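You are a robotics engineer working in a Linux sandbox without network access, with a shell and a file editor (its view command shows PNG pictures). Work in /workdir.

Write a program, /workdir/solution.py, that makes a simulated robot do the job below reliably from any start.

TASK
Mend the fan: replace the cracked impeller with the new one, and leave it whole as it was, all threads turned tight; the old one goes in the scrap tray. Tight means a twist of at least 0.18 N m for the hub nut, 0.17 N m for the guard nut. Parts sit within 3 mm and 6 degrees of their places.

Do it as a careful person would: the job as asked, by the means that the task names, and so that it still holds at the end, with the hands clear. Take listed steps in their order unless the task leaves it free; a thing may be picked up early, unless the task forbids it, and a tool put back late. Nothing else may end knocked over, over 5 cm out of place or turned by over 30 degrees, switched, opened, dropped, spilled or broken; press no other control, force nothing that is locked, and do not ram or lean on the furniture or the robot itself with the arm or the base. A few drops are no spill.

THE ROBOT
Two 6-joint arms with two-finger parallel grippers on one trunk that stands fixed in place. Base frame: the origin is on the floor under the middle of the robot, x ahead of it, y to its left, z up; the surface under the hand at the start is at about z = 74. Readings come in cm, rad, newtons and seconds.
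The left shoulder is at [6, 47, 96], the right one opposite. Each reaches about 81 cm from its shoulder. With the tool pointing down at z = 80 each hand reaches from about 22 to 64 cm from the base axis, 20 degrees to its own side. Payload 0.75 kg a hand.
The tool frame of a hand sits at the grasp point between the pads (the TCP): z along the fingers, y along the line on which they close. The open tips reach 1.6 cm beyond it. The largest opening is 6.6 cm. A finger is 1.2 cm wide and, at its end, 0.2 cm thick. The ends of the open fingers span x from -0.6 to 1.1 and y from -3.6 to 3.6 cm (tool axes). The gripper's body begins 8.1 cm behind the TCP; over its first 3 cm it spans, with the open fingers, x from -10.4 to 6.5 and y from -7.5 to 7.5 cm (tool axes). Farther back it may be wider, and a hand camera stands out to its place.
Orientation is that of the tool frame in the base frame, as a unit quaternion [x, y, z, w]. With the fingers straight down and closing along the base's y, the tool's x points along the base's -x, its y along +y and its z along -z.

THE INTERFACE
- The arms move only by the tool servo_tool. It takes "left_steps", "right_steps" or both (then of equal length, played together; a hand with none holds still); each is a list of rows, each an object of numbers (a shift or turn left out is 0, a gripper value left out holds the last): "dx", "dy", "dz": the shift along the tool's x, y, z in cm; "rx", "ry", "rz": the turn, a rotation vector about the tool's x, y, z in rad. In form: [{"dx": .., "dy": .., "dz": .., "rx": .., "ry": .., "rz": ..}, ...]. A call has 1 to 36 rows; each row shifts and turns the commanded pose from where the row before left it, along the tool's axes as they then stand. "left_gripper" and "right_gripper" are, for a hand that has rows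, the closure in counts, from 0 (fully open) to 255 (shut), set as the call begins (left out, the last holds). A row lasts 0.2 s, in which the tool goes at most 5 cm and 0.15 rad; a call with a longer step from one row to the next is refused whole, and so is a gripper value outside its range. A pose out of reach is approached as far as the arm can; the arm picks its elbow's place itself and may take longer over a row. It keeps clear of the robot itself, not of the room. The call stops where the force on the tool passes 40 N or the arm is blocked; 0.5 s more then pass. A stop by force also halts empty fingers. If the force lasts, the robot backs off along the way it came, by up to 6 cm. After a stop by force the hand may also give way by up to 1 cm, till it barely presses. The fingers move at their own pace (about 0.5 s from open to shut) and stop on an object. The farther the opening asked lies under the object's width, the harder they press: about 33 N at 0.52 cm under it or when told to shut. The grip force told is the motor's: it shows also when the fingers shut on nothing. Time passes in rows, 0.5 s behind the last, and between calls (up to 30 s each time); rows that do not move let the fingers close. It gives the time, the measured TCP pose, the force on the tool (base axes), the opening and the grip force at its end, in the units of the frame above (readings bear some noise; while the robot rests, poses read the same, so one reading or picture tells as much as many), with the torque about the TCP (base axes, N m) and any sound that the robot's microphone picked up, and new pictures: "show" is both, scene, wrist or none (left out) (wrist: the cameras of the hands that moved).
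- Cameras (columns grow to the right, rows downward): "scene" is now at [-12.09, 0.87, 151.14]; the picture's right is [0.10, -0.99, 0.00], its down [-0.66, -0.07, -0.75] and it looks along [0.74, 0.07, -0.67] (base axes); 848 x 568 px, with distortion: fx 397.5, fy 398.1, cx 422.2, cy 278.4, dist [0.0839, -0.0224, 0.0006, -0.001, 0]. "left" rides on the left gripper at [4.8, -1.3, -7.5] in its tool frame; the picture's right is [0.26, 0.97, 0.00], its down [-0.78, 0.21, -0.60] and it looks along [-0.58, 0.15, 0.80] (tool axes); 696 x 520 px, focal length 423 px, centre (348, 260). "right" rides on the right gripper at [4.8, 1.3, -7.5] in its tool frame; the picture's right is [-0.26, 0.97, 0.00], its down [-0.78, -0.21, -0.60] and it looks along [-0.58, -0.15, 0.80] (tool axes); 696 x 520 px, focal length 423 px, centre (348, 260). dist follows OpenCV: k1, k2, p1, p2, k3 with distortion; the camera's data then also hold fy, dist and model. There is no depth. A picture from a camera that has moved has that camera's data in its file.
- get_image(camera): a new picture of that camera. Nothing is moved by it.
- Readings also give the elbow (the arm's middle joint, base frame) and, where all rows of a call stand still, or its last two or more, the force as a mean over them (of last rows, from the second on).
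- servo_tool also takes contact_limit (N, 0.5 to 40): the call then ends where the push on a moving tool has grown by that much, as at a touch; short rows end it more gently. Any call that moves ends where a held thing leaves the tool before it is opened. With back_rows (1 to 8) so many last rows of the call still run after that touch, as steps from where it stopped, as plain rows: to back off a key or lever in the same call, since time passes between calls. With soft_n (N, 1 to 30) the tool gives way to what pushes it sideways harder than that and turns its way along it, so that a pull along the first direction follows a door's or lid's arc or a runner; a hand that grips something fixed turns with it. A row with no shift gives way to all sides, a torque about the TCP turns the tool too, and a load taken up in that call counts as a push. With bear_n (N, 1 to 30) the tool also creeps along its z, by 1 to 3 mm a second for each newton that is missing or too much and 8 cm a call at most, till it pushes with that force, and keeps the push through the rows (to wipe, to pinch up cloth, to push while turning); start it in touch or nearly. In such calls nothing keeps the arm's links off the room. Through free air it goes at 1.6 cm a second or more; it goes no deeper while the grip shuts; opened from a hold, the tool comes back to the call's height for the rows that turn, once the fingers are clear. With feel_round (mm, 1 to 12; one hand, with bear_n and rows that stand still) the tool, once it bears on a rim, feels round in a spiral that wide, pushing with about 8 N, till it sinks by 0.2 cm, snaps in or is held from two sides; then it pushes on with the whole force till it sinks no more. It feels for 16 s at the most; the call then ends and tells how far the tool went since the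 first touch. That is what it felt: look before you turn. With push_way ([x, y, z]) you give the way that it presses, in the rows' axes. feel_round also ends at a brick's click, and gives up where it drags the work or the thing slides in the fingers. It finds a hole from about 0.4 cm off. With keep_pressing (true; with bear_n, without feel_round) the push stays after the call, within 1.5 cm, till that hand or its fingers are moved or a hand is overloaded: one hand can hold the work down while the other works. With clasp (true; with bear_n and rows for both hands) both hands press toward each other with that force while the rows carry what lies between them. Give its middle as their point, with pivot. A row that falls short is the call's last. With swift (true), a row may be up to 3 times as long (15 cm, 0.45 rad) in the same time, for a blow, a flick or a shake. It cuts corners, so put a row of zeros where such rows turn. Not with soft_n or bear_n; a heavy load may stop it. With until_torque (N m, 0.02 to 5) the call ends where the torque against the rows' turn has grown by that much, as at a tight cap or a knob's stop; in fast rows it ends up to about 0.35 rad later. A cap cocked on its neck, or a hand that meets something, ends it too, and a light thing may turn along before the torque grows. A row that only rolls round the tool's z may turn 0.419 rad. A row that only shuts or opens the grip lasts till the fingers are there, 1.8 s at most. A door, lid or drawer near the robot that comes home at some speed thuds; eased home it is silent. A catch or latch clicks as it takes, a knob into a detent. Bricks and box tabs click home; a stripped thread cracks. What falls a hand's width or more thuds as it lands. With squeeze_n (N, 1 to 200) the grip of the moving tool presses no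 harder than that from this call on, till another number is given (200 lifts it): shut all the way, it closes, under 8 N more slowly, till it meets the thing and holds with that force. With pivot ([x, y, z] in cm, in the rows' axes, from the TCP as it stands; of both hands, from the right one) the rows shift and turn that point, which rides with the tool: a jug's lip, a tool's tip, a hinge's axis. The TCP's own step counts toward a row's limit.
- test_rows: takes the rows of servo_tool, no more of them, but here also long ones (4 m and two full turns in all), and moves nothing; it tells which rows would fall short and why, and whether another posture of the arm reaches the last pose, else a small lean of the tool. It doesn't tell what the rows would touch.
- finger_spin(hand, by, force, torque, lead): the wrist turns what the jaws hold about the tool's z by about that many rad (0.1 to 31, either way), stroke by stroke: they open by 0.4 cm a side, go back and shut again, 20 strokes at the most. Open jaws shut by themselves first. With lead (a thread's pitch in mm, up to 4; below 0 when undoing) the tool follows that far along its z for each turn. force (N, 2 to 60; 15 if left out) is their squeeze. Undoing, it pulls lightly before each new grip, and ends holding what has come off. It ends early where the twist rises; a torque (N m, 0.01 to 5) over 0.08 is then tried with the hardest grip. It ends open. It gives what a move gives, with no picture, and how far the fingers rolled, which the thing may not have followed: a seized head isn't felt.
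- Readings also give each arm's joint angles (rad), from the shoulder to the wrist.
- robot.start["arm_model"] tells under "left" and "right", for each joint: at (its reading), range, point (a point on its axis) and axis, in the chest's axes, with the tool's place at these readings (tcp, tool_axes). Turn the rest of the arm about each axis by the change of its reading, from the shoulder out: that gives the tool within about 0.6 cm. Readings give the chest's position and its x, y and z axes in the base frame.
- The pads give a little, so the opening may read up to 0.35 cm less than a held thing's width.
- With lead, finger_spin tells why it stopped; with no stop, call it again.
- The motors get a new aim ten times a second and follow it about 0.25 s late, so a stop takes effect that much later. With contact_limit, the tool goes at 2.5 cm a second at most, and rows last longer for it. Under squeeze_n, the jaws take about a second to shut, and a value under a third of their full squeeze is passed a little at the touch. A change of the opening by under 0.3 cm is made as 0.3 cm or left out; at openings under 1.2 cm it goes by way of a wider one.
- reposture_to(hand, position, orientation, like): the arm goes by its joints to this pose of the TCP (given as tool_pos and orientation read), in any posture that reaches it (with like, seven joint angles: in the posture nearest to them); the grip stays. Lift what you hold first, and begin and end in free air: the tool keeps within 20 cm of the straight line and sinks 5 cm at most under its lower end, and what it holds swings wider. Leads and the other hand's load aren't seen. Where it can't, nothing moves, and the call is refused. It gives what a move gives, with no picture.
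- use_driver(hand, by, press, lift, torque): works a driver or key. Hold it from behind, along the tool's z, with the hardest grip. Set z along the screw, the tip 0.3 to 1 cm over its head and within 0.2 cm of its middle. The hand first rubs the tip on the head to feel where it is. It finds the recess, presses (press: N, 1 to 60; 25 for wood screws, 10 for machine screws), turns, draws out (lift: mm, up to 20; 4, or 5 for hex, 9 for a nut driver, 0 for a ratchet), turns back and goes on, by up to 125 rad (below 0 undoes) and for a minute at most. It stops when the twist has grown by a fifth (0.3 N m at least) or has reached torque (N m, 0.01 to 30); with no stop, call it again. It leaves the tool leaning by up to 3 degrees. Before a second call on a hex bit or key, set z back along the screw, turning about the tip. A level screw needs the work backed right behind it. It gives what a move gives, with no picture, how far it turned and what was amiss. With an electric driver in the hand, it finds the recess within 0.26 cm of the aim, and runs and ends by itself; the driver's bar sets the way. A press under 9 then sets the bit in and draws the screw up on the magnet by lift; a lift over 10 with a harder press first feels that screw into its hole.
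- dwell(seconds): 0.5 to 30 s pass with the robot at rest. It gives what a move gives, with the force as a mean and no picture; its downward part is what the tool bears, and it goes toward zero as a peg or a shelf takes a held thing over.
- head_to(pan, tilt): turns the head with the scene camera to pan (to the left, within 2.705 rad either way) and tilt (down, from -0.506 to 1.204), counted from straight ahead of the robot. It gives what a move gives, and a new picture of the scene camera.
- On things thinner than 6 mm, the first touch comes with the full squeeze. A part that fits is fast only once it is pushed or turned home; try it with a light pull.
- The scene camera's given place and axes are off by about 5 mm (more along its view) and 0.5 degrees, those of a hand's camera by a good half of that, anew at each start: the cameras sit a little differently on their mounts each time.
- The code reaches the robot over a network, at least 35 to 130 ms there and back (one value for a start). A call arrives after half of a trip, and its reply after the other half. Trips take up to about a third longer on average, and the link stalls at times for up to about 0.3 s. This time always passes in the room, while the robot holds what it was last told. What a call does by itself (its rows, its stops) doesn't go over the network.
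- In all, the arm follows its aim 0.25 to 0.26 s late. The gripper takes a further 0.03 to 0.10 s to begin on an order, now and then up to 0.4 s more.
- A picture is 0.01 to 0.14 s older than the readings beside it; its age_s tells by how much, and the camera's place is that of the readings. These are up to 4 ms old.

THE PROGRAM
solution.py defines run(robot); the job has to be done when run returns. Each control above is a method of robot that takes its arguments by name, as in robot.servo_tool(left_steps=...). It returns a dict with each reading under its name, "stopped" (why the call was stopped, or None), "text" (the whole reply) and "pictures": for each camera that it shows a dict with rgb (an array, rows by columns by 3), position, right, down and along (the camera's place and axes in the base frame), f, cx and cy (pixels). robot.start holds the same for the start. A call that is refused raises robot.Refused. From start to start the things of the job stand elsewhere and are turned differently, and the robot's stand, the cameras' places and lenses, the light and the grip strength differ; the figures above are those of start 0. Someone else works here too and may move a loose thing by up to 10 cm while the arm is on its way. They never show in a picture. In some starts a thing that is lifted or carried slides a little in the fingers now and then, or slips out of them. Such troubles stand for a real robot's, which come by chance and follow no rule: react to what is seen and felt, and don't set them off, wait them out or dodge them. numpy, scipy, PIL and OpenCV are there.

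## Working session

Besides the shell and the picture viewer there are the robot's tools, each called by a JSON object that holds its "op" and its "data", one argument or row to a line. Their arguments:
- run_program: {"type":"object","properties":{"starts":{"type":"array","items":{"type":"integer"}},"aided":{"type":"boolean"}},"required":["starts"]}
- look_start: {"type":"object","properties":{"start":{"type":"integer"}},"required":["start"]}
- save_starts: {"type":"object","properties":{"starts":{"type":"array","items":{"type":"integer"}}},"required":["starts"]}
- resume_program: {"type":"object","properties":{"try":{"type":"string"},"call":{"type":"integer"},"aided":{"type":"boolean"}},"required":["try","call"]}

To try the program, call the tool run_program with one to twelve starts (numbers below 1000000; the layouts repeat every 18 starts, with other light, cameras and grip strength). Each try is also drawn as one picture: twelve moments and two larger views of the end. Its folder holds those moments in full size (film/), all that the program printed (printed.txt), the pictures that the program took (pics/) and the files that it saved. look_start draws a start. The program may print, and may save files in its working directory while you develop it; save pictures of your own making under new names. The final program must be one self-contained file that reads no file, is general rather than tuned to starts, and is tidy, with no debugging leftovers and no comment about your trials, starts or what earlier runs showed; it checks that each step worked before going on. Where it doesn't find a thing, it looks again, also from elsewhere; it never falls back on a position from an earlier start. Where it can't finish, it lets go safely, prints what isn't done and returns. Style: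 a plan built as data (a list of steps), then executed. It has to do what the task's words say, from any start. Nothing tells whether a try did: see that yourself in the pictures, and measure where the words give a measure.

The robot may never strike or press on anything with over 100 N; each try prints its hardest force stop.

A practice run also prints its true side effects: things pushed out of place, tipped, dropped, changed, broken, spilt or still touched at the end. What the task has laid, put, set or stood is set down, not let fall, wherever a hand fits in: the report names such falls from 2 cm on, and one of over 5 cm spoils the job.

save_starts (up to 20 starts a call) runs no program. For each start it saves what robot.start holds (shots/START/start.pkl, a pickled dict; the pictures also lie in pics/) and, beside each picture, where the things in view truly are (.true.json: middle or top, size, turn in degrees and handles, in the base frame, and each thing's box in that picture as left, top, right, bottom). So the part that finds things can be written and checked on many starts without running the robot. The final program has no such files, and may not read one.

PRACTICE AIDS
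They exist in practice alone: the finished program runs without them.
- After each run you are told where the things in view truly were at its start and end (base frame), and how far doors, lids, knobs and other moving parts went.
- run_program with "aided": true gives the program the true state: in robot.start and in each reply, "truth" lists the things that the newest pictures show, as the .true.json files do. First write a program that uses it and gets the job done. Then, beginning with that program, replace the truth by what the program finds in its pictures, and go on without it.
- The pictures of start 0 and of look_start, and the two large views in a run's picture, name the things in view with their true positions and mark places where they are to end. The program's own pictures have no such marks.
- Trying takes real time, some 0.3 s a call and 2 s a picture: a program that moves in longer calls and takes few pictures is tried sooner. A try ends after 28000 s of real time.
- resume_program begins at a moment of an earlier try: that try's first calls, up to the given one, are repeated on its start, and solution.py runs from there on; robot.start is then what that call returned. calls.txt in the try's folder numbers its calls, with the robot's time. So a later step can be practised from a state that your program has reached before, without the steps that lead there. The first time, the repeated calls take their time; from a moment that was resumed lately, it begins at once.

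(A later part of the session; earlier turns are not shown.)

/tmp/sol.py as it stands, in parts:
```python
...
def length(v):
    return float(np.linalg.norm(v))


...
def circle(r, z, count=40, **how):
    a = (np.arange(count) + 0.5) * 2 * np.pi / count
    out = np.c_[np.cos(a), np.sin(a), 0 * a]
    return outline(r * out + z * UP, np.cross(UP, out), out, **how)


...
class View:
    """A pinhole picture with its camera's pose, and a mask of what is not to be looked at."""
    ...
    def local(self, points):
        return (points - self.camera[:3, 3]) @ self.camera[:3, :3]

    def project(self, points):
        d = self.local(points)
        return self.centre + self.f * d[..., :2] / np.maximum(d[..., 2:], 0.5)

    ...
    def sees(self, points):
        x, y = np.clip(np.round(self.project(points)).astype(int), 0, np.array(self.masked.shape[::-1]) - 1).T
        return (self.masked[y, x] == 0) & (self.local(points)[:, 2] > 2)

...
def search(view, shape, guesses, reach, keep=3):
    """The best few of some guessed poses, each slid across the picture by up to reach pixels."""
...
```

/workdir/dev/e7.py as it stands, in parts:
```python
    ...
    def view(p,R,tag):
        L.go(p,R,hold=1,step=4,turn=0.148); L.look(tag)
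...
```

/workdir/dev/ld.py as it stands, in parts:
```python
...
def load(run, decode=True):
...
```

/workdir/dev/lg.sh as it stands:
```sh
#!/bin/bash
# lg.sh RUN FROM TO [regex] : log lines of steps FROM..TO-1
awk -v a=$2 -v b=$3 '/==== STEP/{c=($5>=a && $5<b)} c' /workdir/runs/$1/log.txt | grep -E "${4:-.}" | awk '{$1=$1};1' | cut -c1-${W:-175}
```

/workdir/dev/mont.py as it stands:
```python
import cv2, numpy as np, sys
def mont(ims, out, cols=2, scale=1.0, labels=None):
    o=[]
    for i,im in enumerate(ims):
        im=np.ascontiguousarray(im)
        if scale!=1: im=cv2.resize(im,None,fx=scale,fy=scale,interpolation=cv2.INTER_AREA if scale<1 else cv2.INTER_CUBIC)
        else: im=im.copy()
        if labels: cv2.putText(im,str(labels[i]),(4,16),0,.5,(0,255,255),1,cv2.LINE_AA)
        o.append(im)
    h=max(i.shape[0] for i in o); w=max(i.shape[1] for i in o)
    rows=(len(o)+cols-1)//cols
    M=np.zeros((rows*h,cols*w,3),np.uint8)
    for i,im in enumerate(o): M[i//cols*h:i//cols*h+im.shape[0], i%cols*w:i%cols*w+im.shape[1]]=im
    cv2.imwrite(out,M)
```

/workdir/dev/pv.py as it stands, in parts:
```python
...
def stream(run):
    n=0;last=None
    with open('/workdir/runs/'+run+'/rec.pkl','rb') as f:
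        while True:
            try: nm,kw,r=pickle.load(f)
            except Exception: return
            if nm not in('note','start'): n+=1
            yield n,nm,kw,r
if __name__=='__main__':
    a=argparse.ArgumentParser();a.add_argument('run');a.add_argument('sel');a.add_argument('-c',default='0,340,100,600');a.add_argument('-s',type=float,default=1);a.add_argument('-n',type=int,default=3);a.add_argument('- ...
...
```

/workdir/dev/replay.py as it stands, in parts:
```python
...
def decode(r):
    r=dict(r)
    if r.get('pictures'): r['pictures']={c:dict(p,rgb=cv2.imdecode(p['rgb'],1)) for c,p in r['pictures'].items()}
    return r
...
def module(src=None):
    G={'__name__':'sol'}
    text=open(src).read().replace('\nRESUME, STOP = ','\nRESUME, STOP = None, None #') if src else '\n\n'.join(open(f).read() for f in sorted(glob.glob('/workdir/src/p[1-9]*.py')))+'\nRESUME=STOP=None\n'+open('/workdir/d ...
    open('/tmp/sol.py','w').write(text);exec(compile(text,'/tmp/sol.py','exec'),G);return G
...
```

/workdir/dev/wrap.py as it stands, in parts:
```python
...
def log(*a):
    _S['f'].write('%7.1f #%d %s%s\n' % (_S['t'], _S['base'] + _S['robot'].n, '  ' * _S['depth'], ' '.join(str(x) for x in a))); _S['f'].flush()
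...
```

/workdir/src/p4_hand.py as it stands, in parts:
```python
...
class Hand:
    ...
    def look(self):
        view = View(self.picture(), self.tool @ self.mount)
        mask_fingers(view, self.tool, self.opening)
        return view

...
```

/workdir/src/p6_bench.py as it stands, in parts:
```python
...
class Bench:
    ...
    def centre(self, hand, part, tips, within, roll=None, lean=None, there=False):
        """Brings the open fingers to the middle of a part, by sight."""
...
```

View /workdir/v/b.png

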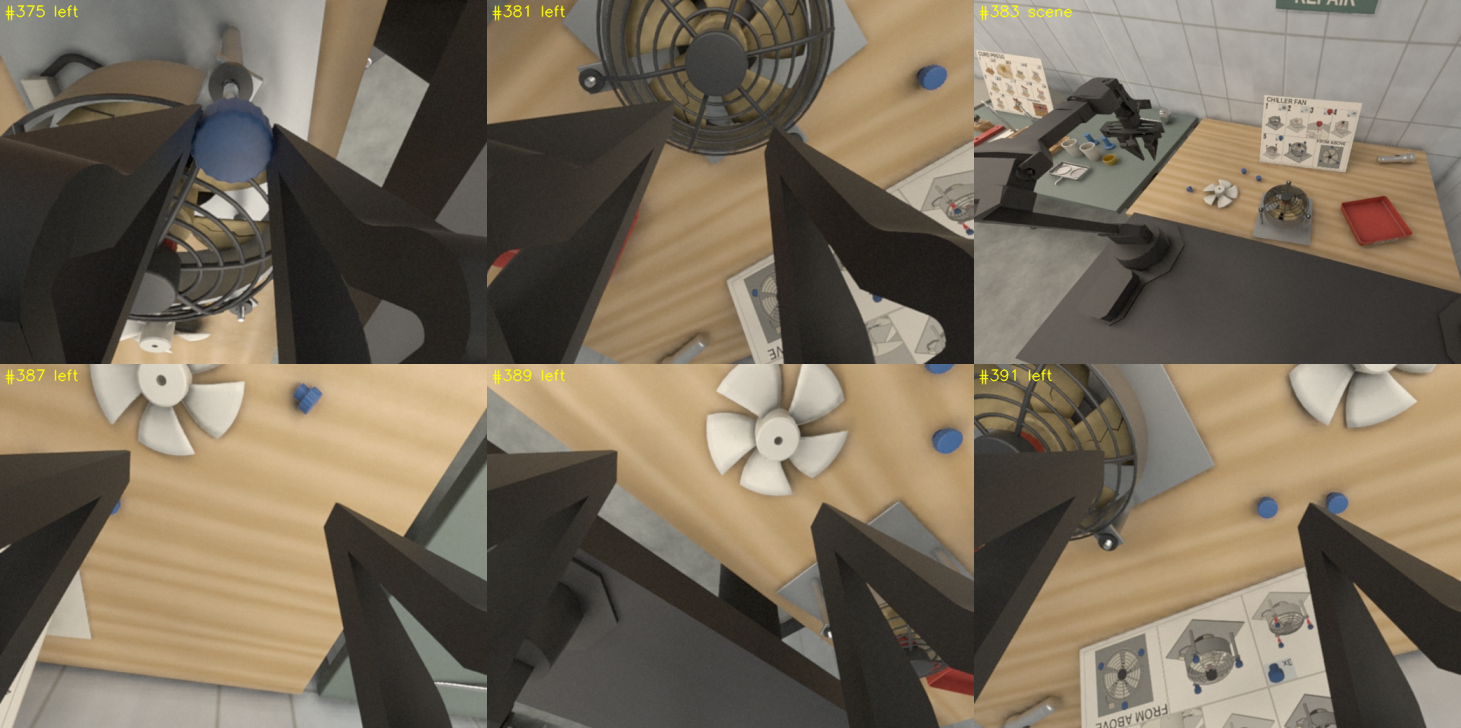

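View /workdir/v/a.png

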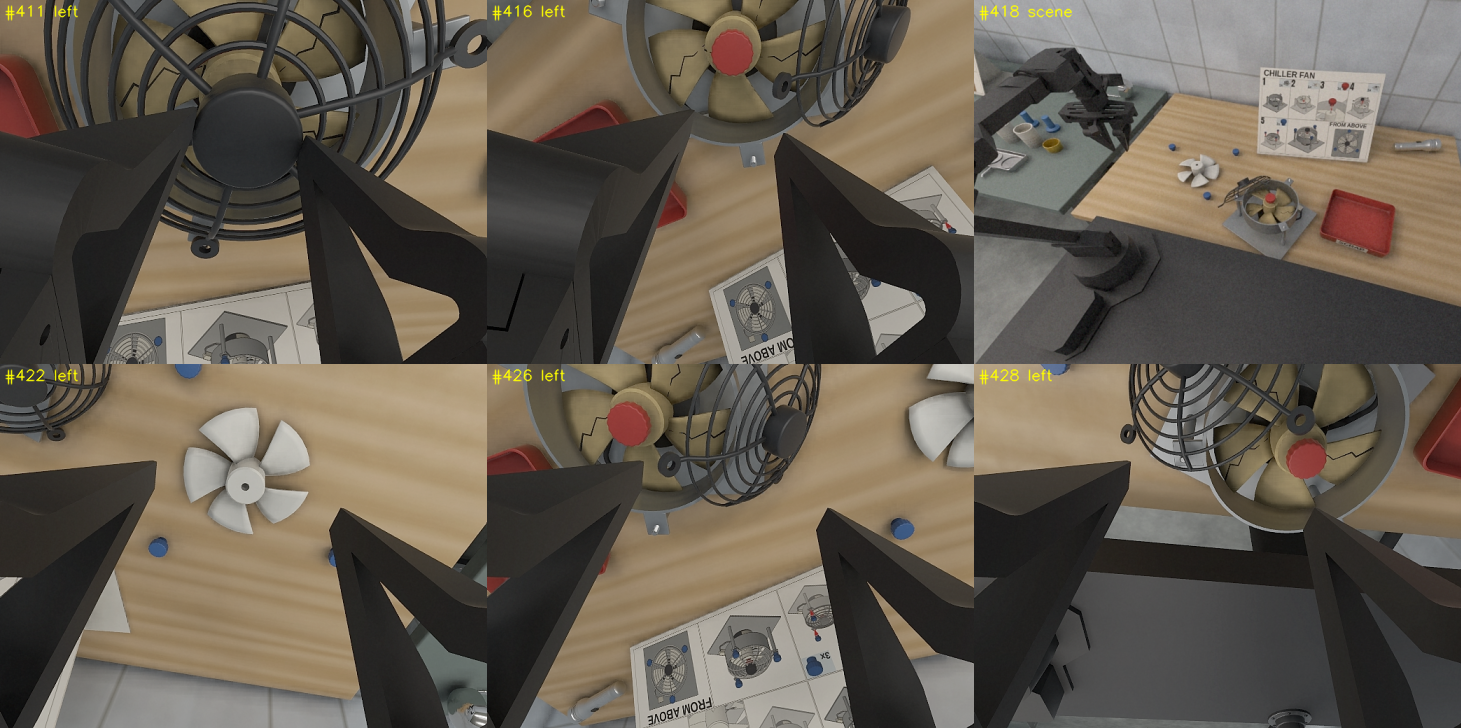

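```bash
cd /workdir && W=200 dev/lg.sh 053_start31 17 18 | cut -d' ' -f2- | head -60
```

```text
#755 ==== STEP 17 fit the guard
#755 fit_guard
#756 travel L [34.39 11.71 92.63]@138 93.38 5.20 = p [34.46 11.67 92.68] F [ 2. -0.6 0.7] w 5.22
#757 sight_fan L 45 turns=(-0.05,0,0.05) = sup 0.90 n196 [34.44 11.98 73.85]@-41 tilt 1.0 true [34.2, 11.4] y-39.0 t0
#759 poise L [34.46 11.68 90.6 ]@139 0.20 = miss [ 0.05 -0.15 0.03] lag [-0.24 -0.06 -1.13]
#760 sight_fan L = sup 0.90 n182 [34.46 11.91 73.84]@-42 tilt 1.0 true [34.2, 11.4] y-39.0 t0
#760 fetch L guard
#761 travel L [38.08 58.63 84.7 ]@-149 93.34 5.20 = p [37.48 58.44 85.24] F [ 0.3 -1.1 1. ] w 5.22
#762 sight L guard 75 (-0.10,0,0.10) (-1,0,1) (1,1,1,0.05,0.05,0.10) = sup 0.91 n352 [37.8 58.76 73.82]@31 true [38.9, 59.4, 76.1] y-57.0 t0 off [-0.76 0.05 11.4 ]
#762 pick L guard None None
#762 centre L guard 5.02 0.20 None None
#764 settle L [37.87 58.69 80.59]@-149 0.20 = miss [ 0.05 -0.13 0.04] lag [ 0.59 0.25 -0.89]
#765 sight L guard = sup 0.84 n291 [37.89 58.73 73.85]@31 true [38.9, 59.4, 76.1] y-57.0 t0 off [-0.06 -0.23 6.69]
#766 settle L [37.97 58.67 80.63]@-149 0.20 = miss [-0. -0.02 0.07] lag [ 0.59 0.23 -0.82]
#767 sight L guard = sup 0.85 n294 [37.93 58.77 73.84]@31 true [38.9, 59.4, 76.1] y-57.0 t0 off [-0.11 0.01 6.72]
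#767 centre L guard 3.26 0.12 None None
#769 settle L [37.96 58.71 78.86]@-149 0.12 = miss [0.08 0.08 0.04] lag [ 0.56 0.38 -0.82]
#770 sight L guard = sup 0.67 n276 [37.96 58.72 73.82]@31 true [38.9, 59.4, 76.1] y-57.0 t0 off [-0.18 -0.04 5. ]
#771 settle L [38. 58.66 78.83]@-149 0.12 = miss [-0.05 0.05 -0.08] lag [ 0.5 0.44 -0.89]
#772 sight L guard = sup 0.69 n274 [37.95 58.73 73.86]@31 true [38.9, 59.4, 76.1] y-57.0 t0 off [-0.04 0.08 5.05]
#773 lift L guard 3.00 1.00 15
#776 pull L 3.00 1.00 15 [ 0.02 -0. 1. ] = False p [37.63 58.48 81.2 ] F [ 0.1 -0.1 -2.6] w 3.78
#777 sight_load L = sup 0.71 n247 held [-0.04 0.01 5.05]@180 tilt 2.0 w 3.78
#777 = True
#778 travel L [34.46 11.57 94.23]@138 95.34 None = p [34.63 12.3 93.76] F [-3.1 2.1 -1.4] w 3.78
#779 sight_load L = sup 0.75 n247 held [-0.03 0.01 5.06]@180 tilt 2.9 w 3.78
#782 poise L [34.45 11.63 91.14]@138 = miss [-0.18 0.04 0.07] lag [-0.27 -0.06 -0.98]
#783 sight_load L = sup 0.47 n247 held [-0.03 0.01 5.37]@-180 tilt 0.5 w 3.75
#783 sight_fan L 18 (0.15,0.15,0.05,0.00,0.00,0.01) = sup 0.78 n52 [34.44 11.94 73.85]@-42 tilt 1.0 true [34.2, 11.4] y-39.0 t0
#783 feel_for [34.47 11.64 90.81]@139 0.08 0.13 0.80
#784 tap L [34.47 11.64 90.81]@139 = [-0.02 -0.13 -0.15] p [34.45 11.51 90.66] F [0.5 0.5 0.4] w 3.75
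#785 lower L 1.10 0.16 3 [-0. 0.02 -1. ] = True p [34.44 11.51 90.62] F [0.5 0.3 7.3] w 3.75
#786 tap L [34.47 11.67 90.81]@139 = [-0.13 -0.01 -0.19] p [34.34 11.66 90.62] F [1.6 0.7 6.3] w 3.75
#787 tap L [34.51 11.67 90.81]@139 = [-0.08 -0.03 -0.2 ] p [34.43 11.64 90.61] F [ 0.1 -0.2 4.8] w 3.75
#788 tap L [34.56 11.67 90.81]@139 = [-0.04 0.07 -0.16] p [34.52 11.74 90.65] F [1.3 1.4 3.6] w 3.75
#789 tap L [34.58 11.6 90.81]@139 = [-0.02 0.03 -0.18] p [34.56 11.63 90.63] F [0.5 1.4 5.6] w 3.75
#790 tap L [34.4 11.79 90.81]@139 = [-0.01 -0.02 -0.17] p [34.39 11.77 90.64] F [0.2 0.3 2.2] w 3.75
#791 lower L 1.10 0.16 3 [-0. 0.02 -1. ] = True p [34.39 11.76 90.63] F [0.4 0.1 6. ] w 3.75
#792 tap L [34.58 11.52 90.81]@139 = [-0.05 0.06 -0.17] p [34.53 11.58 90.64] F [-0.9 1.2 6.8] w 3.75
#793 tap L [34.32 11.53 90.81]@139 = [-0.05 0.03 -0.21] p [34.27 11.56 90.6 ] F [1.4 0.6 6.3] w 3.75
#794 tap L [34.66 11.69 90.81]@139 = [-0.11 -0.11 -0.14] p [34.55 11.58 90.67] F [0.9 0.3 1.6] w 3.75
#795 lower L 1.10 0.16 3 [-0. 0.02 -1. ] = True p [34.56 11.57 90.62] F [ 1.6 0.2 10.2] w 3.75
#796 tap L [34.65 11.71 90.81]@139 = [-0.07 0.04 -0.14] p [34.58 11.75 90.67] F [0.5 0.1 2.3] w 3.75
#799 lower L 1.10 0.16 3 [-0. 0.02 -1. ] = True p [34.51 11.8 90.16] F [ 0.9 -0.4 6.4] w 3.75
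#800 tap L [34.58 11.45 90.81]@139 = [ 0.05 0.01 -0.32] p [34.63 11.46 90.49] F [0.5 0.6 2.9] w 3.75
#807 lower L 1.10 0.16 3 [-0. 0.02 -1. ] = True p [34.52 11.5 89.42] F [ 0. -1. 6.9] w 3.75
#807 push_home guard
#809 lower L 6 0.30 4 [-0. 0.02 -1. ] = True p [34.52 11.5 89.42] F [-1.3 2.1 13.4] w 3.75
#810 sight_load L = sup 0.48 n247 held [-0.02 0.02 5.37]@178 tilt 0.9 w 3.75
#810 let_go L
#813 sight L guard 30 = sup 0.54 n319 [34.5 11.59 84.01]@-39 true [35.2, 10.7, 86.3] y-122.0 t0 off [-0.88 -0.13 6.62]
```

```bash
cd /workdir && cat > dev/taps.py <<'E'
"""summary of every feel_for"""
import sys,re,numpy as np
for run in sys.argv[1:]:
    step=0;cur=None;held=''
    for l in open('/workdir/runs/%s/log.txt'%run):
        w=l.split()
        if '==== STEP' in l: step=int(w[4])
        if len(w)<3: continue
        if w[2]=='sight_load': held=re.search(r'sup (\S+).*held (\[.*\])',l)
        if w[2]=='feel_for':
            cur=[];T=np.array(re.search(r'\[(.*?)\]',l)[1].split(),float);continue
        if cur is not None:
            if w[2] in('tap','lower'):
                p=np.array(re.search(r' p \[(.*?)\]',l)[1].split(),float)-T;F=float(re.search(r' F \[(.*?)\]',l)[1].split()[2])
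                if w[2]=='tap': cur.append(None)
                cur[-1]='%d,%d,%d'%tuple(np.round(100*p))
            else:
                print(run[9:],'st',step,'FAIL' if w[2]=='!!' else 'ok','n%d'%len(cur),' '.join(cur if len(cur)<7 else cur[:3]+['..']+cur[-3:]));cur=None
E
python3 dev/taps.py $(cd runs; ls -d 053*) | sort -k3,3n -s
```

```text
20 st 14 ok n1 2,-1,-147
21 st 14 ok n1 -7,-10,-150
22 st 14 ok n1 -2,-4,-151
24 st 14 ok n1 -4,-10,-137
25 st 14 ok n1 -12,-4,-152
26 st 14 ok n1 3,-4,-143
29 st 14 ok n1 -8,-1,-140
30 st 14 ok n1 -3,-12,-152
31 st 14 ok n1 1,-15,-152
21 st 15 ok n2 -1,10,-3 5,-2,-44
22 st 15 ok n1 -4,6,-41
24 st 15 ok n3 -11,-10,-4 -10,13,-2 2,-2,-41
25 st 15 ok n2 -6,9,0 3,-3,-41
30 st 15 ok n1 5,4,-37
31 st 15 ok n2 1,-16,-8 -3,1,-41
21 st 17 ok n1 -11,-6,-138
22 st 17 ok n1 -3,-4,-134
24 st 17 ok n2 -10,-10,-26 -4,-6,-129
25 st 17 ok n1 -10,3,-135
30 st 17 ok n2 -7,-7,-30 2,-1,-141
31 st 17 ok n11 -3,-13,-19 -13,2,-19 -4,0,-20 .. 9,-7,-19 4,16,-65 5,-14,-139
21 st 18 ok n2 -5,6,0 4,-2,-22
22 st 18 ok n1 -2,1,-12
24 st 18 ok n1 -6,3,-21
25 st 18 ok n3 14,-4,3 8,8,3 -3,0,-17
30 st 18 ok n1 -3,-3,-22
31 st 18 ok n1 0,-4,-15
21 st 19 ok n1 3,1,-19
22 st 19 FAIL n20 2,2,-4 6,-7,-2 -6,-8,-2 .. -8,-11,-1 -9,-2,0 23,5,1
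22 st 19 ok n1 -2,0,-17
24 st 19 ok n1 3,2,-18
25 st 19 ok n1 -1,7,-21
30 st 19 ok n3 -1,-11,-2 -2,-10,-2 -3,2,-18
31 st 19 ok n1 -10,10,-17
21 st 20 ok n1 1,-5,-17
22 st 20 ok n2 8,-4,-3 -5,11,-25
24 st 20 ok n1 0,-4,-18
25 st 20 FAIL n20 -1,-11,-10 -3,-18,16 6,-14,15 .. -18,-20,15 -3,8,16 -16,-15,15
25 st 20 ok n1 -1,-8,-17
30 st 20 ok n1 0,3,-16
31 st 20 ok n16 12,-3,4 5,5,4 -12,12,-9 .. -14,-11,12 11,0,13 1,-30,-68
31 st 20 FAIL n20 -1,3,1 -9,-8,1 -2,-4,-1 .. -14,12,-2 10,-1,7 -14,3,-3
31 st 20 FAIL n20 -8,-13,-1 5,2,6 -16,-9,-1 .. 12,-15,7 -4,-6,3 -24,6,-1
31 st 20 ok n1 -3,7,-13
```

```bash
cd /workdir && python3 dev/pv.py 053_start31 779,783,810,813 -c 0,520,0,696 -s 0.9 -n 2 -g 0.6; python3 - <<'E'
import sys; sys.path.insert(0,'dev')
from pv import stream
for n,nm,kw,r in stream('053_start31'):
    if nm!='note' and r.get('pictures') and n in (777,779,783,810,813):
        print(n,[(t['name'],t.get('centre'),t.get('yaw'),t.get('tilt')) for t in r['truth'] if 'guard' in t['name'] and 'nut' not in t['name'] or 'frame' in t['name']])
    if nm=='servo_tool' and 778<=n<=783: print(n,r['left_tool_pos'],r['left_wrist_force'],r['left_opening'],r['left_grip_force'],len(kw['left_steps']))
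E
```

```text
777 [('fan frame', [34.2, 11.4, 79.7], -129.0, 0), ('fan guard', [38.4, 59.2, 78.4], -57.0, 1)]
778 [34.63, 12.3, 93.76] [-3.1, 2.1, -1.4] 3.78 32.9 19
779 [('fan frame', [34.2, 11.4, 79.7], -129.0, 0), ('fan guard', [35.2, 11.5, 90.9], -129.0, 2)]
780 [35.17, 12.2, 91.25] [0.9, 0.0, -0.2] 3.75 31.3 6
781 [34.4, 11.51, 91.17] [0.2, -1.0, -0.5] 3.75 31.1 6
782 [34.63, 11.59, 91.07] [0.3, -0.4, -1.0] 3.75 31.9 6
783 [('fan frame', [34.2, 11.4, 79.7], -129.0, 0), ('fan guard', [35.3, 10.7, 87.9], -125.0, 0)]
810 [('fan frame', [34.2, 11.4, 79.7], -129.0, 0), ('fan guard', [35.2, 10.7, 86.3], -122.0, 0)]
813 [('fan frame', [34.2, 11.4, 79.7], -129.0, 0), ('fan guard', [35.2, 10.7, 86.3], -122.0, 0)]
```

View /workdir/v/a.png

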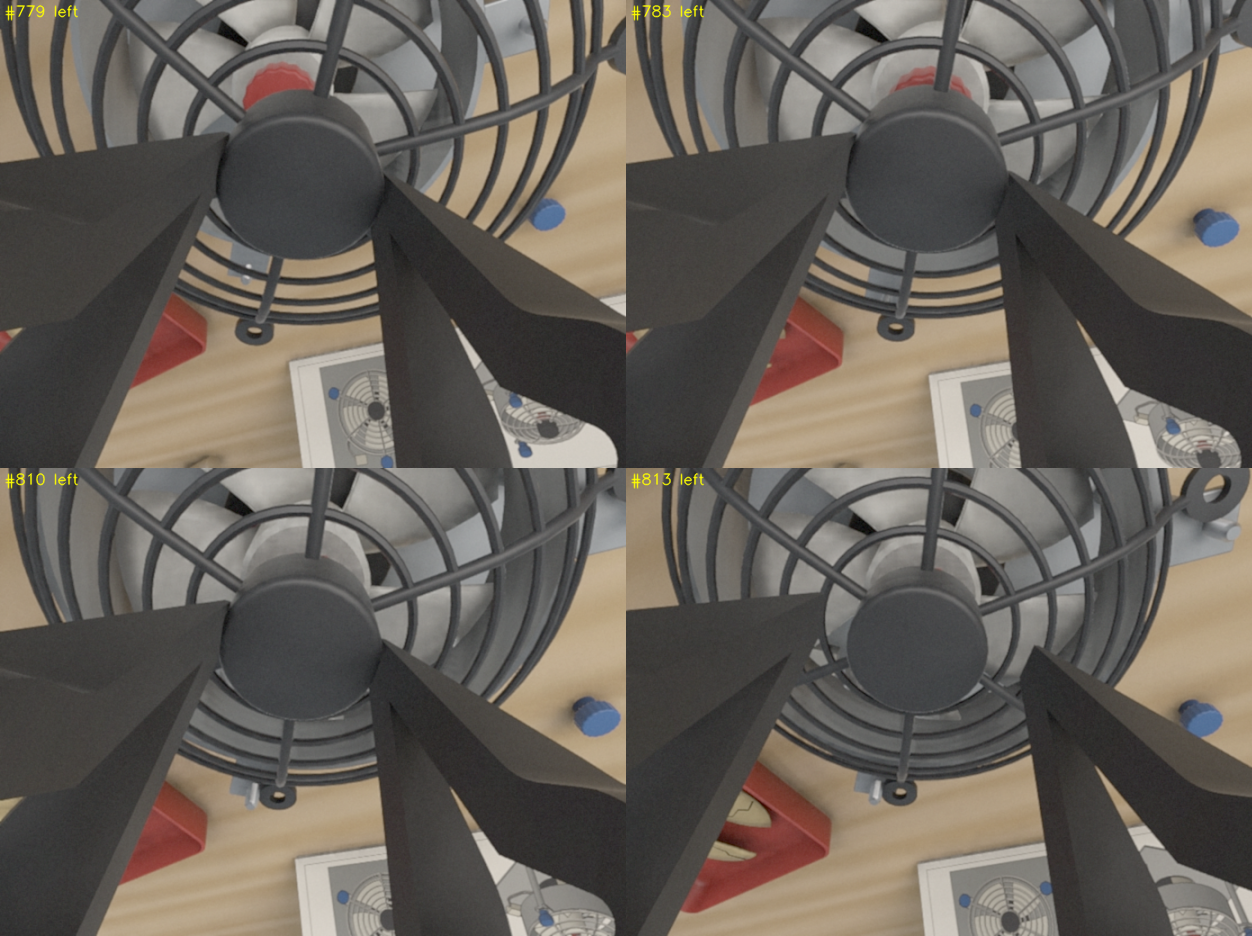

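```bash
cd /workdir && W=190 dev/lg.sh 053_start22 19 20 'sight|poise|feel_for|lower L 1.5|!!' | cut -d' ' -f2- | head -40; W=190 dev/lg.sh 053_start22 19 20 'tap' | cut -d= -f2 | cut -d' ' -f2-9 | tr '\n' ';' | cut -c1-1500; echo; W=190 dev/lg.sh 053_start25 20 21 'sight|poise|feel_for|lower L 1.5|!!' | cut -d' ' -f2- | sed -n 6,36p
```

```text
#915 sight L guard nut1 75 (0) (-1,0,1) (1,1,1,0.00,0.00,0.00) = sup 1.00 n36 [58.19 31.66 73.72]@174 ang 2146 slack 2266 headerr 4 true [57.9, 31.6, 75.1] y80.0 t0 off [-0.32 -0.63 9
#918 sight L guard nut1 = sup 1.00 n36 [57.95 31.45 73.73]@175 ang 2146 slack 2266 headerr 5 true [57.9, 31.6, 75.1] y80.0 t0 off [-0.12 0.34 4.85]
#921 sight L guard nut1 = sup 0.97 n36 [57.92 31.46 73.73]@175 ang 2146 slack 2266 headerr 5 true [57.9, 31.6, 75.1] y80.0 t0 off [ 0.18 -0.1 4.46]
#923 sight L guard nut1 = sup 0.97 n36 [57.94 31.44 73.72]@175 ang 2146 slack 2266 headerr 5 true [57.9, 31.6, 75.1] y80.0 t0 off [-0.09 0.06 4.65]
#926 sight L guard nut1 = sup 0.99 n32 [57.81 31.41 73.68]@175 ang 2146 slack 2266 headerr 5 true [57.9, 31.6, 75.1] y80.0 t0 off [-0.19 0.17 2.98]
#928 sight L guard nut1 = sup 0.97 n36 [57.86 31.39 73.71]@174 ang 2146 slack 2266 headerr 4 true [57.9, 31.6, 75.1] y80.0 t0 off [ 0.01 -0.06 2.88]
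#933 sight_load L = sup 1.00 n24 held [-0.05 0.03 2.96]@149 tilt 1.2 w 2.34
#935 sight_load L = sup 0.96 n24 held [-0.03 0.03 2.93]@149 tilt 3.8 w 2.33
#935 sight_fan L 45 turns=(-0.05,0,0.05) = sup 0.75 n123 [34.76 9.73 74.29]@23 tilt 3.5 true [33.7, 10.0] y20.0 t0
#937 poise L [25.83 15.66 91.56]@-96 0.15 = miss [-0.06 0.11 0.03] lag [-0.43 -0.13 0.57]
#938 sight_fan L 18 (0.50,0.50,0.50,0.02,0.02,0.04) = sup 0.72 n142 [34.64 9.62 74.3 ]@23 tilt 3.0 true [33.7, 10.0] y20.0 t0
#940 poise L [26.16 15.66 88.72]@-96 = miss [ 0. -0.01 0.01] lag [-0.49 -0.11 0.56]
#941 sight_load L = sup 0.96 n24 held [-0.03 0.03 2.94]@149 tilt 3.1 w 2.33
#941 sight_fan L 18 (0.50,0.50,0.50,0.02,0.02,0.04) = sup 0.69 n108 [34.44 9.6 74.19]@23 tilt 2.9 true [33.7, 10.0] y20.0 t0
#942 poise L [26.5 15.58 88.52]@-96 0.15 = miss [ 0.03 -0.05 -0. ] lag [-0.47 -0.13 0.56]
#947 lower L 1.50 0.10 3 = True p [26.44 15.58 88. ] F [-0.5 1.2 4.5] w 2.33
#947 feel_for [26.03 15.66 88. ]@-96 0.06 0.11 0.12
#967 !! feel_for Trouble("the guard nut doesn't find its place")
#967 !! start_thread Trouble("the guard nut doesn't find its place")
#967 !! screw_on Trouble("the guard nut doesn't find its place")
#970 sight_load L = sup 0.92 n24 held [-0.06 0.01 2.96]@152 tilt 2.3 w 2.32
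#970 sight_fan L 45 turns=(-0.05,0,0.05) = sup 0.75 n122 [34.45 10.16 74.22]@22 tilt 3.1 true [33.4, 10.3] y20.0 t0
#972 poise L [25.68 16.11 91.59]@-94 0.15 = miss [ 0.07 0.1 -0.04] lag [-1.02 -0.26 0.76]
#973 sight_fan L 18 (0.50,0.50,0.50,0.02,0.02,0.04) = sup 0.73 n139 [34.38 10.04 74.28]@22 tilt 3.1 true [33.4, 10.3] y20.0 t0
#974 poise L [25.91 16.08 88.72]@-94 = miss [ 0.04 -0. 0.05] lag [-1. -0.26 0.78]
#975 sight_load L = sup 0.96 n23 held [-0.02 0.01 2.92]@152 tilt 3.0 w 2.32
#975 sight_fan L 18 (0.50,0.50,0.50,0.02,0.02,0.04) = sup 0.69 n106 [34.15 10.08 74.16]@22 tilt 2.9 true [33.4, 10.3] y20.0 t0
#976 poise L [25.26 16.17 88.45]@-94 0.15 = miss [-0.01 0.07 0.01] lag [-1.01 -0.23 0.79]
#980 lower L 1.50 0.10 3 = True p [25.26 16.09 88.01] F [-0.1 0.5 3.8] w 2.32
#980 feel_for [25.77 16.14 88.01]@-94 0.06 0.11 0.12
#988 sight L guard nut1 = sup 0.92 n36 [25.79 16.22 84.85]@163 ang -339 slack 1846 angerr -0 true [25.8, 16.8, 86.2] y71.0 t0 off [ 0.01 -0.07 2.59]
#991 sight L guard nut1 = sup 0.97 n36 [25.79 16.21 84.86]@163 ang -339 slack 1846 angerr -0 true [25.8, 16.8, 86.2] y71.0 t0 off [-0.17 -0.11 2.98]
#994 sight L guard nut1 = sup 0.92 n36 [25.77 16.19 84.79]@-165 ang -668 slack 1518 angerr 0 true [25.7, 16.8, 86.1] y102.0 t0 off [-0.11 -0. 3.01]
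#997 sight L guard nut1 = sup 0.92 n36 [25.77 16.2 84.71]@-134 ang -996 slack 1189 angerr -0 true [25.7, 16.8, 86.0] y134.0 t0 off [-0.11 -0.03 3.02]
#1000 sight L guard nut1 = sup 0.89 n36 [25.79 16.19 84.58]@-103 ang -1326 slack 859 angerr 0 true [25.7, 16.8, 85.9] y164.0 t0 off [-0.25 0.03 3.05]
#1003 sight L guard nut1 = sup 0.96 n34 [25.8 16.22 84.54]@-72 ang -1655 slack 531 angerr -1 true [25.7, 16.8, 85.8] y-164.0 t0 off [-0.23 0.1 3.01]
#1006 sight L guard nut1 = sup 0.78 n35 [25.75 16.24 84.43]@-38 ang -1978 slack 207 angerr 1 true [25.8, 16.8, 85.8] y-129.0 t0 off [-0.3 0.01 2.98]
[ 0.02 0.02 -0.04] p [26.05 15.68 87.96];[ 0.11 -0.02 -0.02] p [26.09 15.59 87.98];[ 0.02 -0.06 -0.02] p [25.97 15.58 87.98];[ 0.02 -0.05 -0.05] p [25.97 15.66 87.95];[ 0.03 -0.07 0.02] p [26.04 15.7 88.02];[ 0.04 -0.02 0.02] p [26. 15.75 88.02];[ 0. 0.07 -0.01] p [26.15 15.77 87.99];[0.14 0. 0.01] p [26.02 15.69 88.01] F;[0.11 0.01 0.02] p [26.28 15.65 88.02] F;[0.13 0.08 0.01] p [26.01 15.77 88.01] F;[ 0.14 0.03 -0.02] p [26.02 15.71 87.98];[0.05 0.02 0.01] p [25.93 15.7 88.01] F;[ 0.14 0.05 -0. ] p [26.3 15.69;[ 0.09 -0. -0. ] p [26.25 15.64;[0.06 0.03 0.01] p [26.1 15.53 88.01] F;[ 0.06 -0.05 0.02] p [26.21 15.61 88.02];[ 0.11 0.01 -0.02] p [25.98 15.61 87.98];[ 0.09 -0.06 -0.01] p [25.95 15.55 87.99];[ 0.09 0.01 -0. ] p [25.94 15.64;[0.11 0.03 0.01] p [26.26 15.71 88.01] F;[-0.02 0. -0.17] p [25.75 16.14 87.84] F;

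#892 sight_fan L 45 turns=(-0.05,0,0.05) = sup 0.75 n214 [32.91 11.34 73.93]@-17 tilt 0.9 true [33.4, 10.7] y-23.0 t0
#894 poise L [25.41 4.47 91.69]@-114 0.15 = miss [-0.12 0.05 -0.06] lag [-0.85 0.08 0.01]
#895 sight_fan L 18 (0.50,0.50,0.50,0.02,0.02,0.04) = sup 0.68 n265 [33.02 11.52 73.92]@-17 tilt 0.9 true [33.4, 10.7] y-23.0 t0
#898 poise L [25.6 4.68 88.77]@-115 = miss [ 0.1 -0.16 0.04] lag [-0.85 -0.02 0.05]
#899 sight_load L = sup 0.95 n24 held [-0.06 0.03 3.11]@-175 tilt 1.0 w 2.32
#899 sight_fan L 18 (0.50,0.50,0.50,0.02,0.02,0.04) = sup 0.65 n242 [33.01 11.48 73.95]@-17 tilt 0.9 true [33.4, 10.7] y-23.0 t0
#900 poise L [25.12 4.87 88.73]@-115 0.15 = miss [0.1 0.06 0.12] lag [-0.8 0.01 0.11]
#906 lower L 1.50 0.10 3 = True p [24.98 4.79 88.17] F [-1.1 2.1 6.3] w 2.32
#906 feel_for [25.59 4.71 88.17]@-115 0.06 0.11 0.12
#926 !! feel_for Trouble("the guard nut doesn't find its place")
#926 !! start_thread Trouble("the guard nut doesn't find its place")
#926 !! screw_on Trouble("the guard nut doesn't find its place")
#929 sight_load L = sup 1.00 n25 held [-0.08 0.02 3.26]@-173 tilt 1.3 w 2.30
#929 sight_fan L 45 turns=(-0.05,0,0.05) = sup 0.80 n141 [32.88 11.85 74.01]@-18 tilt 1.1 true [33.2, 10.9] y-24.0 t0
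#930 poise L [25.11 5.08 91.93]@-115 0.15 = miss [ 0.07 -0.01 0.09] lag [-0.75 0.25 0.16]
#931 sight_fan L 18 (0.50,0.50,0.50,0.02,0.02,0.04) = sup 0.70 n261 [32.9 11.78 73.93]@-18 tilt 0.8 true [33.2, 10.9] y-24.0 t0
#934 poise L [25.3 5.12 89.03]@-115 = miss [ 0.04 -0.04 -0.07] lag [-0.69 0.29 0.19]
#935 sight_load L = sup 0.99 n25 held [-0.08 0.03 3.27]@-174 tilt 1.0 w 2.30
#935 sight_fan L 18 (0.50,0.50,0.50,0.02,0.02,0.04) = sup 0.66 n245 [32.9 11.77 73.96]@-18 tilt 0.8 true [33.2, 10.9] y-24.0 t0
#936 poise L [25.75 4.85 88.91]@-115 0.15 = miss [ 0.07 -0.03 -0.1 ] lag [-0.65 0.28 0.14]
#942 lower L 1.50 0.10 3 = True p [25.66 4.85 88.32] F [0.3 0.1 5.5] w 2.30
#942 feel_for [25.32 5.13 88.32]@-115 0.06 0.11 0.12
#951 sight L guard nut2 = sup 0.74 n35 [25.09 5.4 84.86]@124 ang -457 slack 1863 angerr -1 true [25.1, 5.3, 86.2] y29.0 t0 off [-0.2 0.02 2.65]
#954 sight L guard nut2 = sup 0.83 n36 [25.1 5.37 84.89]@124 ang -458 slack 1862 angerr -2 true [25.1, 5.3, 86.2] y29.0 t0 off [-0.01 -0.1 2.62]
#957 sight L guard nut2 = sup 0.78 n34 [25.09 5.38 84.83]@124 ang -457 slack 1862 angerr -1 true [25.1, 5.3, 86.2] y29.0 t0 off [-0.15 0.07 2.98]
#960 sight L guard nut2 = sup 0.74 n33 [25.14 5.39 84.77]@156 ang -785 slack 1535 angerr -1 true [25.0, 5.4, 86.1] y61.0 t0 off [-0.1 0.08 2.95]
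#963 sight L guard nut2 = sup 0.79 n34 [25.1 5.34 84.7 ]@-173 ang -1114 slack 1206 angerr -1 true [25.1, 5.4, 86.0] y92.0 t0 off [-0.08 0.08 2.99]
#966 sight L guard nut2 = sup 0.76 n34 [25.11 5.41 84.56]@-142 ang -1443 slack 877 angerr -1 true [25.1, 5.3, 85.9] y123.0 t0 off [-0.12 0.09 3. ]
#969 sight L guard nut2 = sup 0.82 n34 [25.12 5.35 84.55]@-111 ang -1772 slack 548 angerr -1 true [25.1, 5.3, 85.8] y154.0 t0 off [0.06 0.06 2.9 ]
#972 sight L guard nut2 = sup 0.82 n34 [25.08 5.39 84.42]@-76 ang -2097 slack 223 angerr -0 true [25.1, 5.4, 85.8] y-172.0 t0 off [0. 0.03 2.96]
```

```bash
cd /workdir && python3 - <<'E'
import pickle,numpy as np
s=pickle.load(open('shots/0/start.pkl','rb'))
for side in ('left','right'):
    m=s['arm_model'][side]; print(side,np.round(m['range'],2).tolist(),np.round(m['at'],2))
E
cat dev/mont.py; cat > dev/hv.py <<'E'
"""hand views of a run, with the calibrated camera: (n, tag, View, truth)"""
import sys; sys.path.insert(0,'/workdir/dev')
from replay import *
def hand_views(G,run,want=lambda n,tag:True):
    last=None
    for n,nm,kw,r in stream(run):
        if nm=='get_image': last=(n,r)
        if nm=='note' and kw[0]=='pic' and want(last[0],kw[1]):
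            r=decode(last[1]);side,p=next(iter(r['pictures'].items()))
            v=G['View'](p,kw[2]);G['mask_fingers'](v,kw[3],kw[4]);v.side=side;v.tool=kw[3]
            yield last[0],kw[1],v,{t['name']+('' if 'guard nut' not in t['name'] else str(i)):t for i,t in enumerate(r.get('truth') or [])}
E
python3 - <<'E'
import sys,pickle; sys.path.insert(0,'/workdir/dev')
from hv import *
G=module();out=[]
for run in ('053_start20','053_start23','053_start26','053_start29','053_start32','053_start31','053_start27'):
    k=0
    for n,tag,v,tr in hand_views(G,run,lambda n,tag:'views' in tag or 'find_fan' in tag):
        k+=1
        if k<=16: out.append((run,n,tag,dict(rgb=v.rgb,f=v.f,cx=v.centre[0]+.5,cy=v.centre[1]+.5),v.camera,v.masked,tr))
    print(run,k)
pickle.dump(out,open('/tmp/look.pkl','wb'));print(len(out),list(out[5][-1].items())[:3])
E
```

```text
left [[-3.05, 3.05], [-1.82, 1.22], [0.0, 0.0], [0.03, 3.11], [-3.05, 3.05], [-1.83, 2.2], [-3.05, 3.05]] [0.88 0.18 0.   1.37 0.   1.61 0.88]
right [[-3.05, 3.05], [-1.82, 1.22], [0.0, 0.0], [0.03, 3.11], [-3.05, 3.05], [-1.83, 2.2], [-3.05, 3.05]] [ 0.91  0.31  0.    1.25 -0.    1.61  0.91]
import cv2, numpy as np, sys
def mont(ims, out, cols=2, scale=1.0, labels=None):
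    o=[]
    for i,im in enumerate(ims):
        im=np.ascontiguousarray(im)
        if scale!=1: im=cv2.resize(im,None,fx=scale,fy=scale,interpolation=cv2.INTER_AREA if scale<1 else cv2.INTER_CUBIC)
        else: im=im.copy()
        if labels: cv2.putText(im,str(labels[i]),(4,16),0,.5,(0,255,255),1,cv2.LINE_AA)
        o.append(im)
    h=max(i.shape[0] for i in o); w=max(i.shape[1] for i in o)
    rows=(len(o)+cols-1)//cols
    M=np.zeros((rows*h,cols*w,3),np.uint8)
    for i,im in enumerate(o): M[i//cols*h:i//cols*h+im.shape[0], i%cols*w:i%cols*w+im.shape[1]]=im
    cv2.imwrite(out,M)
053_start20 47
053_start23 47
053_start26 47
053_start29 47
053_start32 47
053_start31 10
053_start27 2
92 [('fan frame', {'name': 'fan frame', 'centre': [34.3, 9.4, 79.7], 'size': [22.0, 22.0, 11.4], 'yaw': -109.0, 'tilt': 0, 'foot_top_z': [74.0, 85.4]}), ('new impeller', {'name': 'new impeller', 'centre': [34.3, 9.5, 81.8], 'size': [15.0, 15.0, 4.1], 'yaw': 87.0, 'tilt': 0, 'foot_top_z': [79.8, 83.9], 'handles': [[34.3, 9.5, 83.1]]}), ('fan guard', {'name': 'fan guard', 'centre': [36.9, 36.9, 76.1], 'size': [18.9, 19.5, 4.3], 'yaw': -71.0, 'tilt': 0, 'foot_top_z': [73.9, 78.2], 'handles': [[35.9, 36.5, 77.6]]})]
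```

```bash
cd /workdir && cat > dev/f1.py <<'E'
import sys,pickle,time; sys.path.insert(0,'/workdir/dev')
from replay import *
G=module();globals().update({k:v for k,v in G.items() if not k.startswith('__')})
def looks():
    for run,n,tag,p,cam,m,tr in pickle.load(open('/tmp/look.pkl','rb')):
        v=View(p,cam);v.masked=m;yield run,n,v,tr

def discs(view):
    """The even, round patches in a picture: the middle of each, and its longer radius."""
    blurred = cv2.GaussianBlur(view.tone, (0, 0), 1.0)
    rough = np.sqrt(sum(cv2.Sobel(blurred, -1, *order) ** 2 for order in ((1, 0), (0, 1))).mean(2)) / 8
    found = []
    for level in (0.04, 0.06, 0.09, 0.13, 0.2):
        even = cv2.morphologyEx(np.uint8(rough < level), cv2.MORPH_OPEN, cv2.getStructuringElement(cv2.MORPH_ELLIPSE, (5, 5)))
        for contour in cv2.findContours(even, cv2.RETR_LIST, cv2.CHAIN_APPROX_NONE)[0]:
            if 60 < len(contour) < 500:
                middle, axes, _ = cv2.fitEllipse(contour)
                if (abs(cv2.contourArea(contour) / (np.pi / 4 * np.prod(axes)) - 1) < 0.04 and max(axes) < 3 * min(axes)
                        and all(length(np.subtract(middle, other)) > 3 for other, _ in found)):
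                    found.append((np.array(middle), max(axes) / 2 + 2.5))
    return found
if __name__=='__main__':
    ims=[];labs=[]
    for run,n,v,tr in looks():
        D_=discs(v);s=''
        for name,t in tr.items():
            if 'handles' in t and ('guard' in name or 'impeller' in name):
                h=np.array(t['handles'][0])+[0,0,.7];u=v.project(h)
                if v.sees(h+circle(2,0,8).points).all():
                    r=1.95*v.f/v.local(h)[2]
                    best=min(D_,key=lambda d:length(d[0]-u),default=None)
                    s+=' | %s r%.0f '%(name[:7],r)+('MISS' if best is None or length(best[0]-u)>32 else 'd%.0f r%.0f'%(length(best[0]-u),best[1]))
        if s: print(run[9:],n,len(D_),s)
        if 'MISS' in s or run[-2:]=='23' and s:
            im=(255*(v.rgb[:,:,::-1]/255.)**.7).astype(np.uint8).copy()
            for m,r in D_: cv2.circle(im,tuple(int(x) for x in m),int(r),(0,255,0),1)
            ims.append(im);labs.append('%s %d'%(run[9:],n))
    mont(ims[:12],'/workdir/v/a.png',4,.55,labs)
E
python3 dev/f1.py
```

```text
20 14 3  | fan gua r39 d26 r37 | cracked r33 d28 r37
20 199 3  | fan gua r43 d29 r43 | cracked r36 d22 r17
20 607 7  | new imp r34 d27 r25
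20 615 3  | fan gua r24 d28 r22
20 617 5  | new imp r33 d28 r23
20 619 3  | new imp r30 d29 r20 | fan gua r28 MISS
20 623 4  | fan gua r23 d28 r20
20 628 2  | cracked r30 MISS
20 632 0  | cracked r22 MISS
20 635 4  | new imp r34 d25 r21
20 643 4  | fan gua r25 d28 r22
23 14 2  | fan gua r42 d8 r40 | cracked r35 d29 r40
23 205 2  | fan gua r41 d8 r39 | cracked r35 d30 r39
23 416 1  | cracked r37 d23 r28
23 422 3  | new imp r25 d15 r26
23 426 2  | fan gua r34 d15 r35 | cracked r36 d24 r30
23 428 2  | cracked r32 d12 r25
23 432 1  | fan gua r26 d20 r24 | cracked r22 MISS
23 439 2  | new imp r16 MISS
23 444 1  | cracked r37 d22 r29
23 450 4  | new imp r25 d15 r26
26 14 4  | fan gua r41 d16 r40 | cracked r34 d8 r40
26 214 3  | fan gua r40 d18 r39 | cracked r34 d6 r39
26 622 3  | new imp r33 d16 r24
26 630 3  | fan gua r28 d18 r29
26 632 5  | new imp r33 d9 r23 | fan gua r27 d26 r28
26 634 2  | new imp r32 d16 r19
26 638 1  | fan gua r26 d19 r25
26 641 1  | cracked r29 MISS
26 645 1  | fan gua r18 d18 r17
26 647 1  | cracked r24 MISS
26 650 2  | new imp r33 d17 r23
26 658 3  | fan gua r28 d19 r29
29 14 4  | fan gua r42 d16 r43 | cracked r35 d16 r43
29 220 2  | fan gua r42 d17 r42 | cracked r35 d16 r42
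29 639 5  | new imp r35 d14 r24 | fan gua r25 d27 r26
29 649 7  | new imp r37 MISS | fan gua r24 d21 r22
29 653 3  | fan gua r30 d29 r37
29 655 4  | new imp r20 MISS | fan gua r27 d19 r26
29 658 0  | cracked r29 MISS
29 660 1  | cracked r29 MISS
29 662 2  | fan gua r18 d5 r16
29 664 0  | cracked r21 MISS
29 667 6  | new imp r35 d14 r24 | fan gua r25 d29 r26
32 14 2  | fan gua r44 d12 r42 | cracked r36 d28 r42
32 217 2  | fan gua r43 d14 r42 | cracked r36 d29 r42
32 381 3  | fan gua r45 d13 r44 | cracked r38 MISS
32 389 3  | new imp r28 d5 r30
32 393 2  | fan gua r39 d3 r42 | cracked r33 MISS
32 397 2  | new imp r26 d9 r28
32 409 2  | fan gua r47 d14 r45 | cracked r38 MISS
32 417 4  | new imp r28 d4 r29
31 14 2  | fan gua r45 d11 r43 | cracked r37 d17 r43
31 212 3  | fan gua r44 d13 r41 | cracked r37 d17 r41
31 1069 2  | new imp r36 d24 r42 | fan gua r44 d11 r42
31 1120 3  | new imp r36 d18 r40 | fan gua r43 d11 r40
31 1203 2  | new imp r36 d22 r41 | fan gua r44 d13 r41
31 1267 3  | new imp r37 d22 r42 | fan gua r43 d13 r42
27 14 3  | fan gua r43 d18 r42 | cracked r36 d25 r42
27 195 2  | fan gua r43 d23 r41 | cracked r36 d26 r41
```

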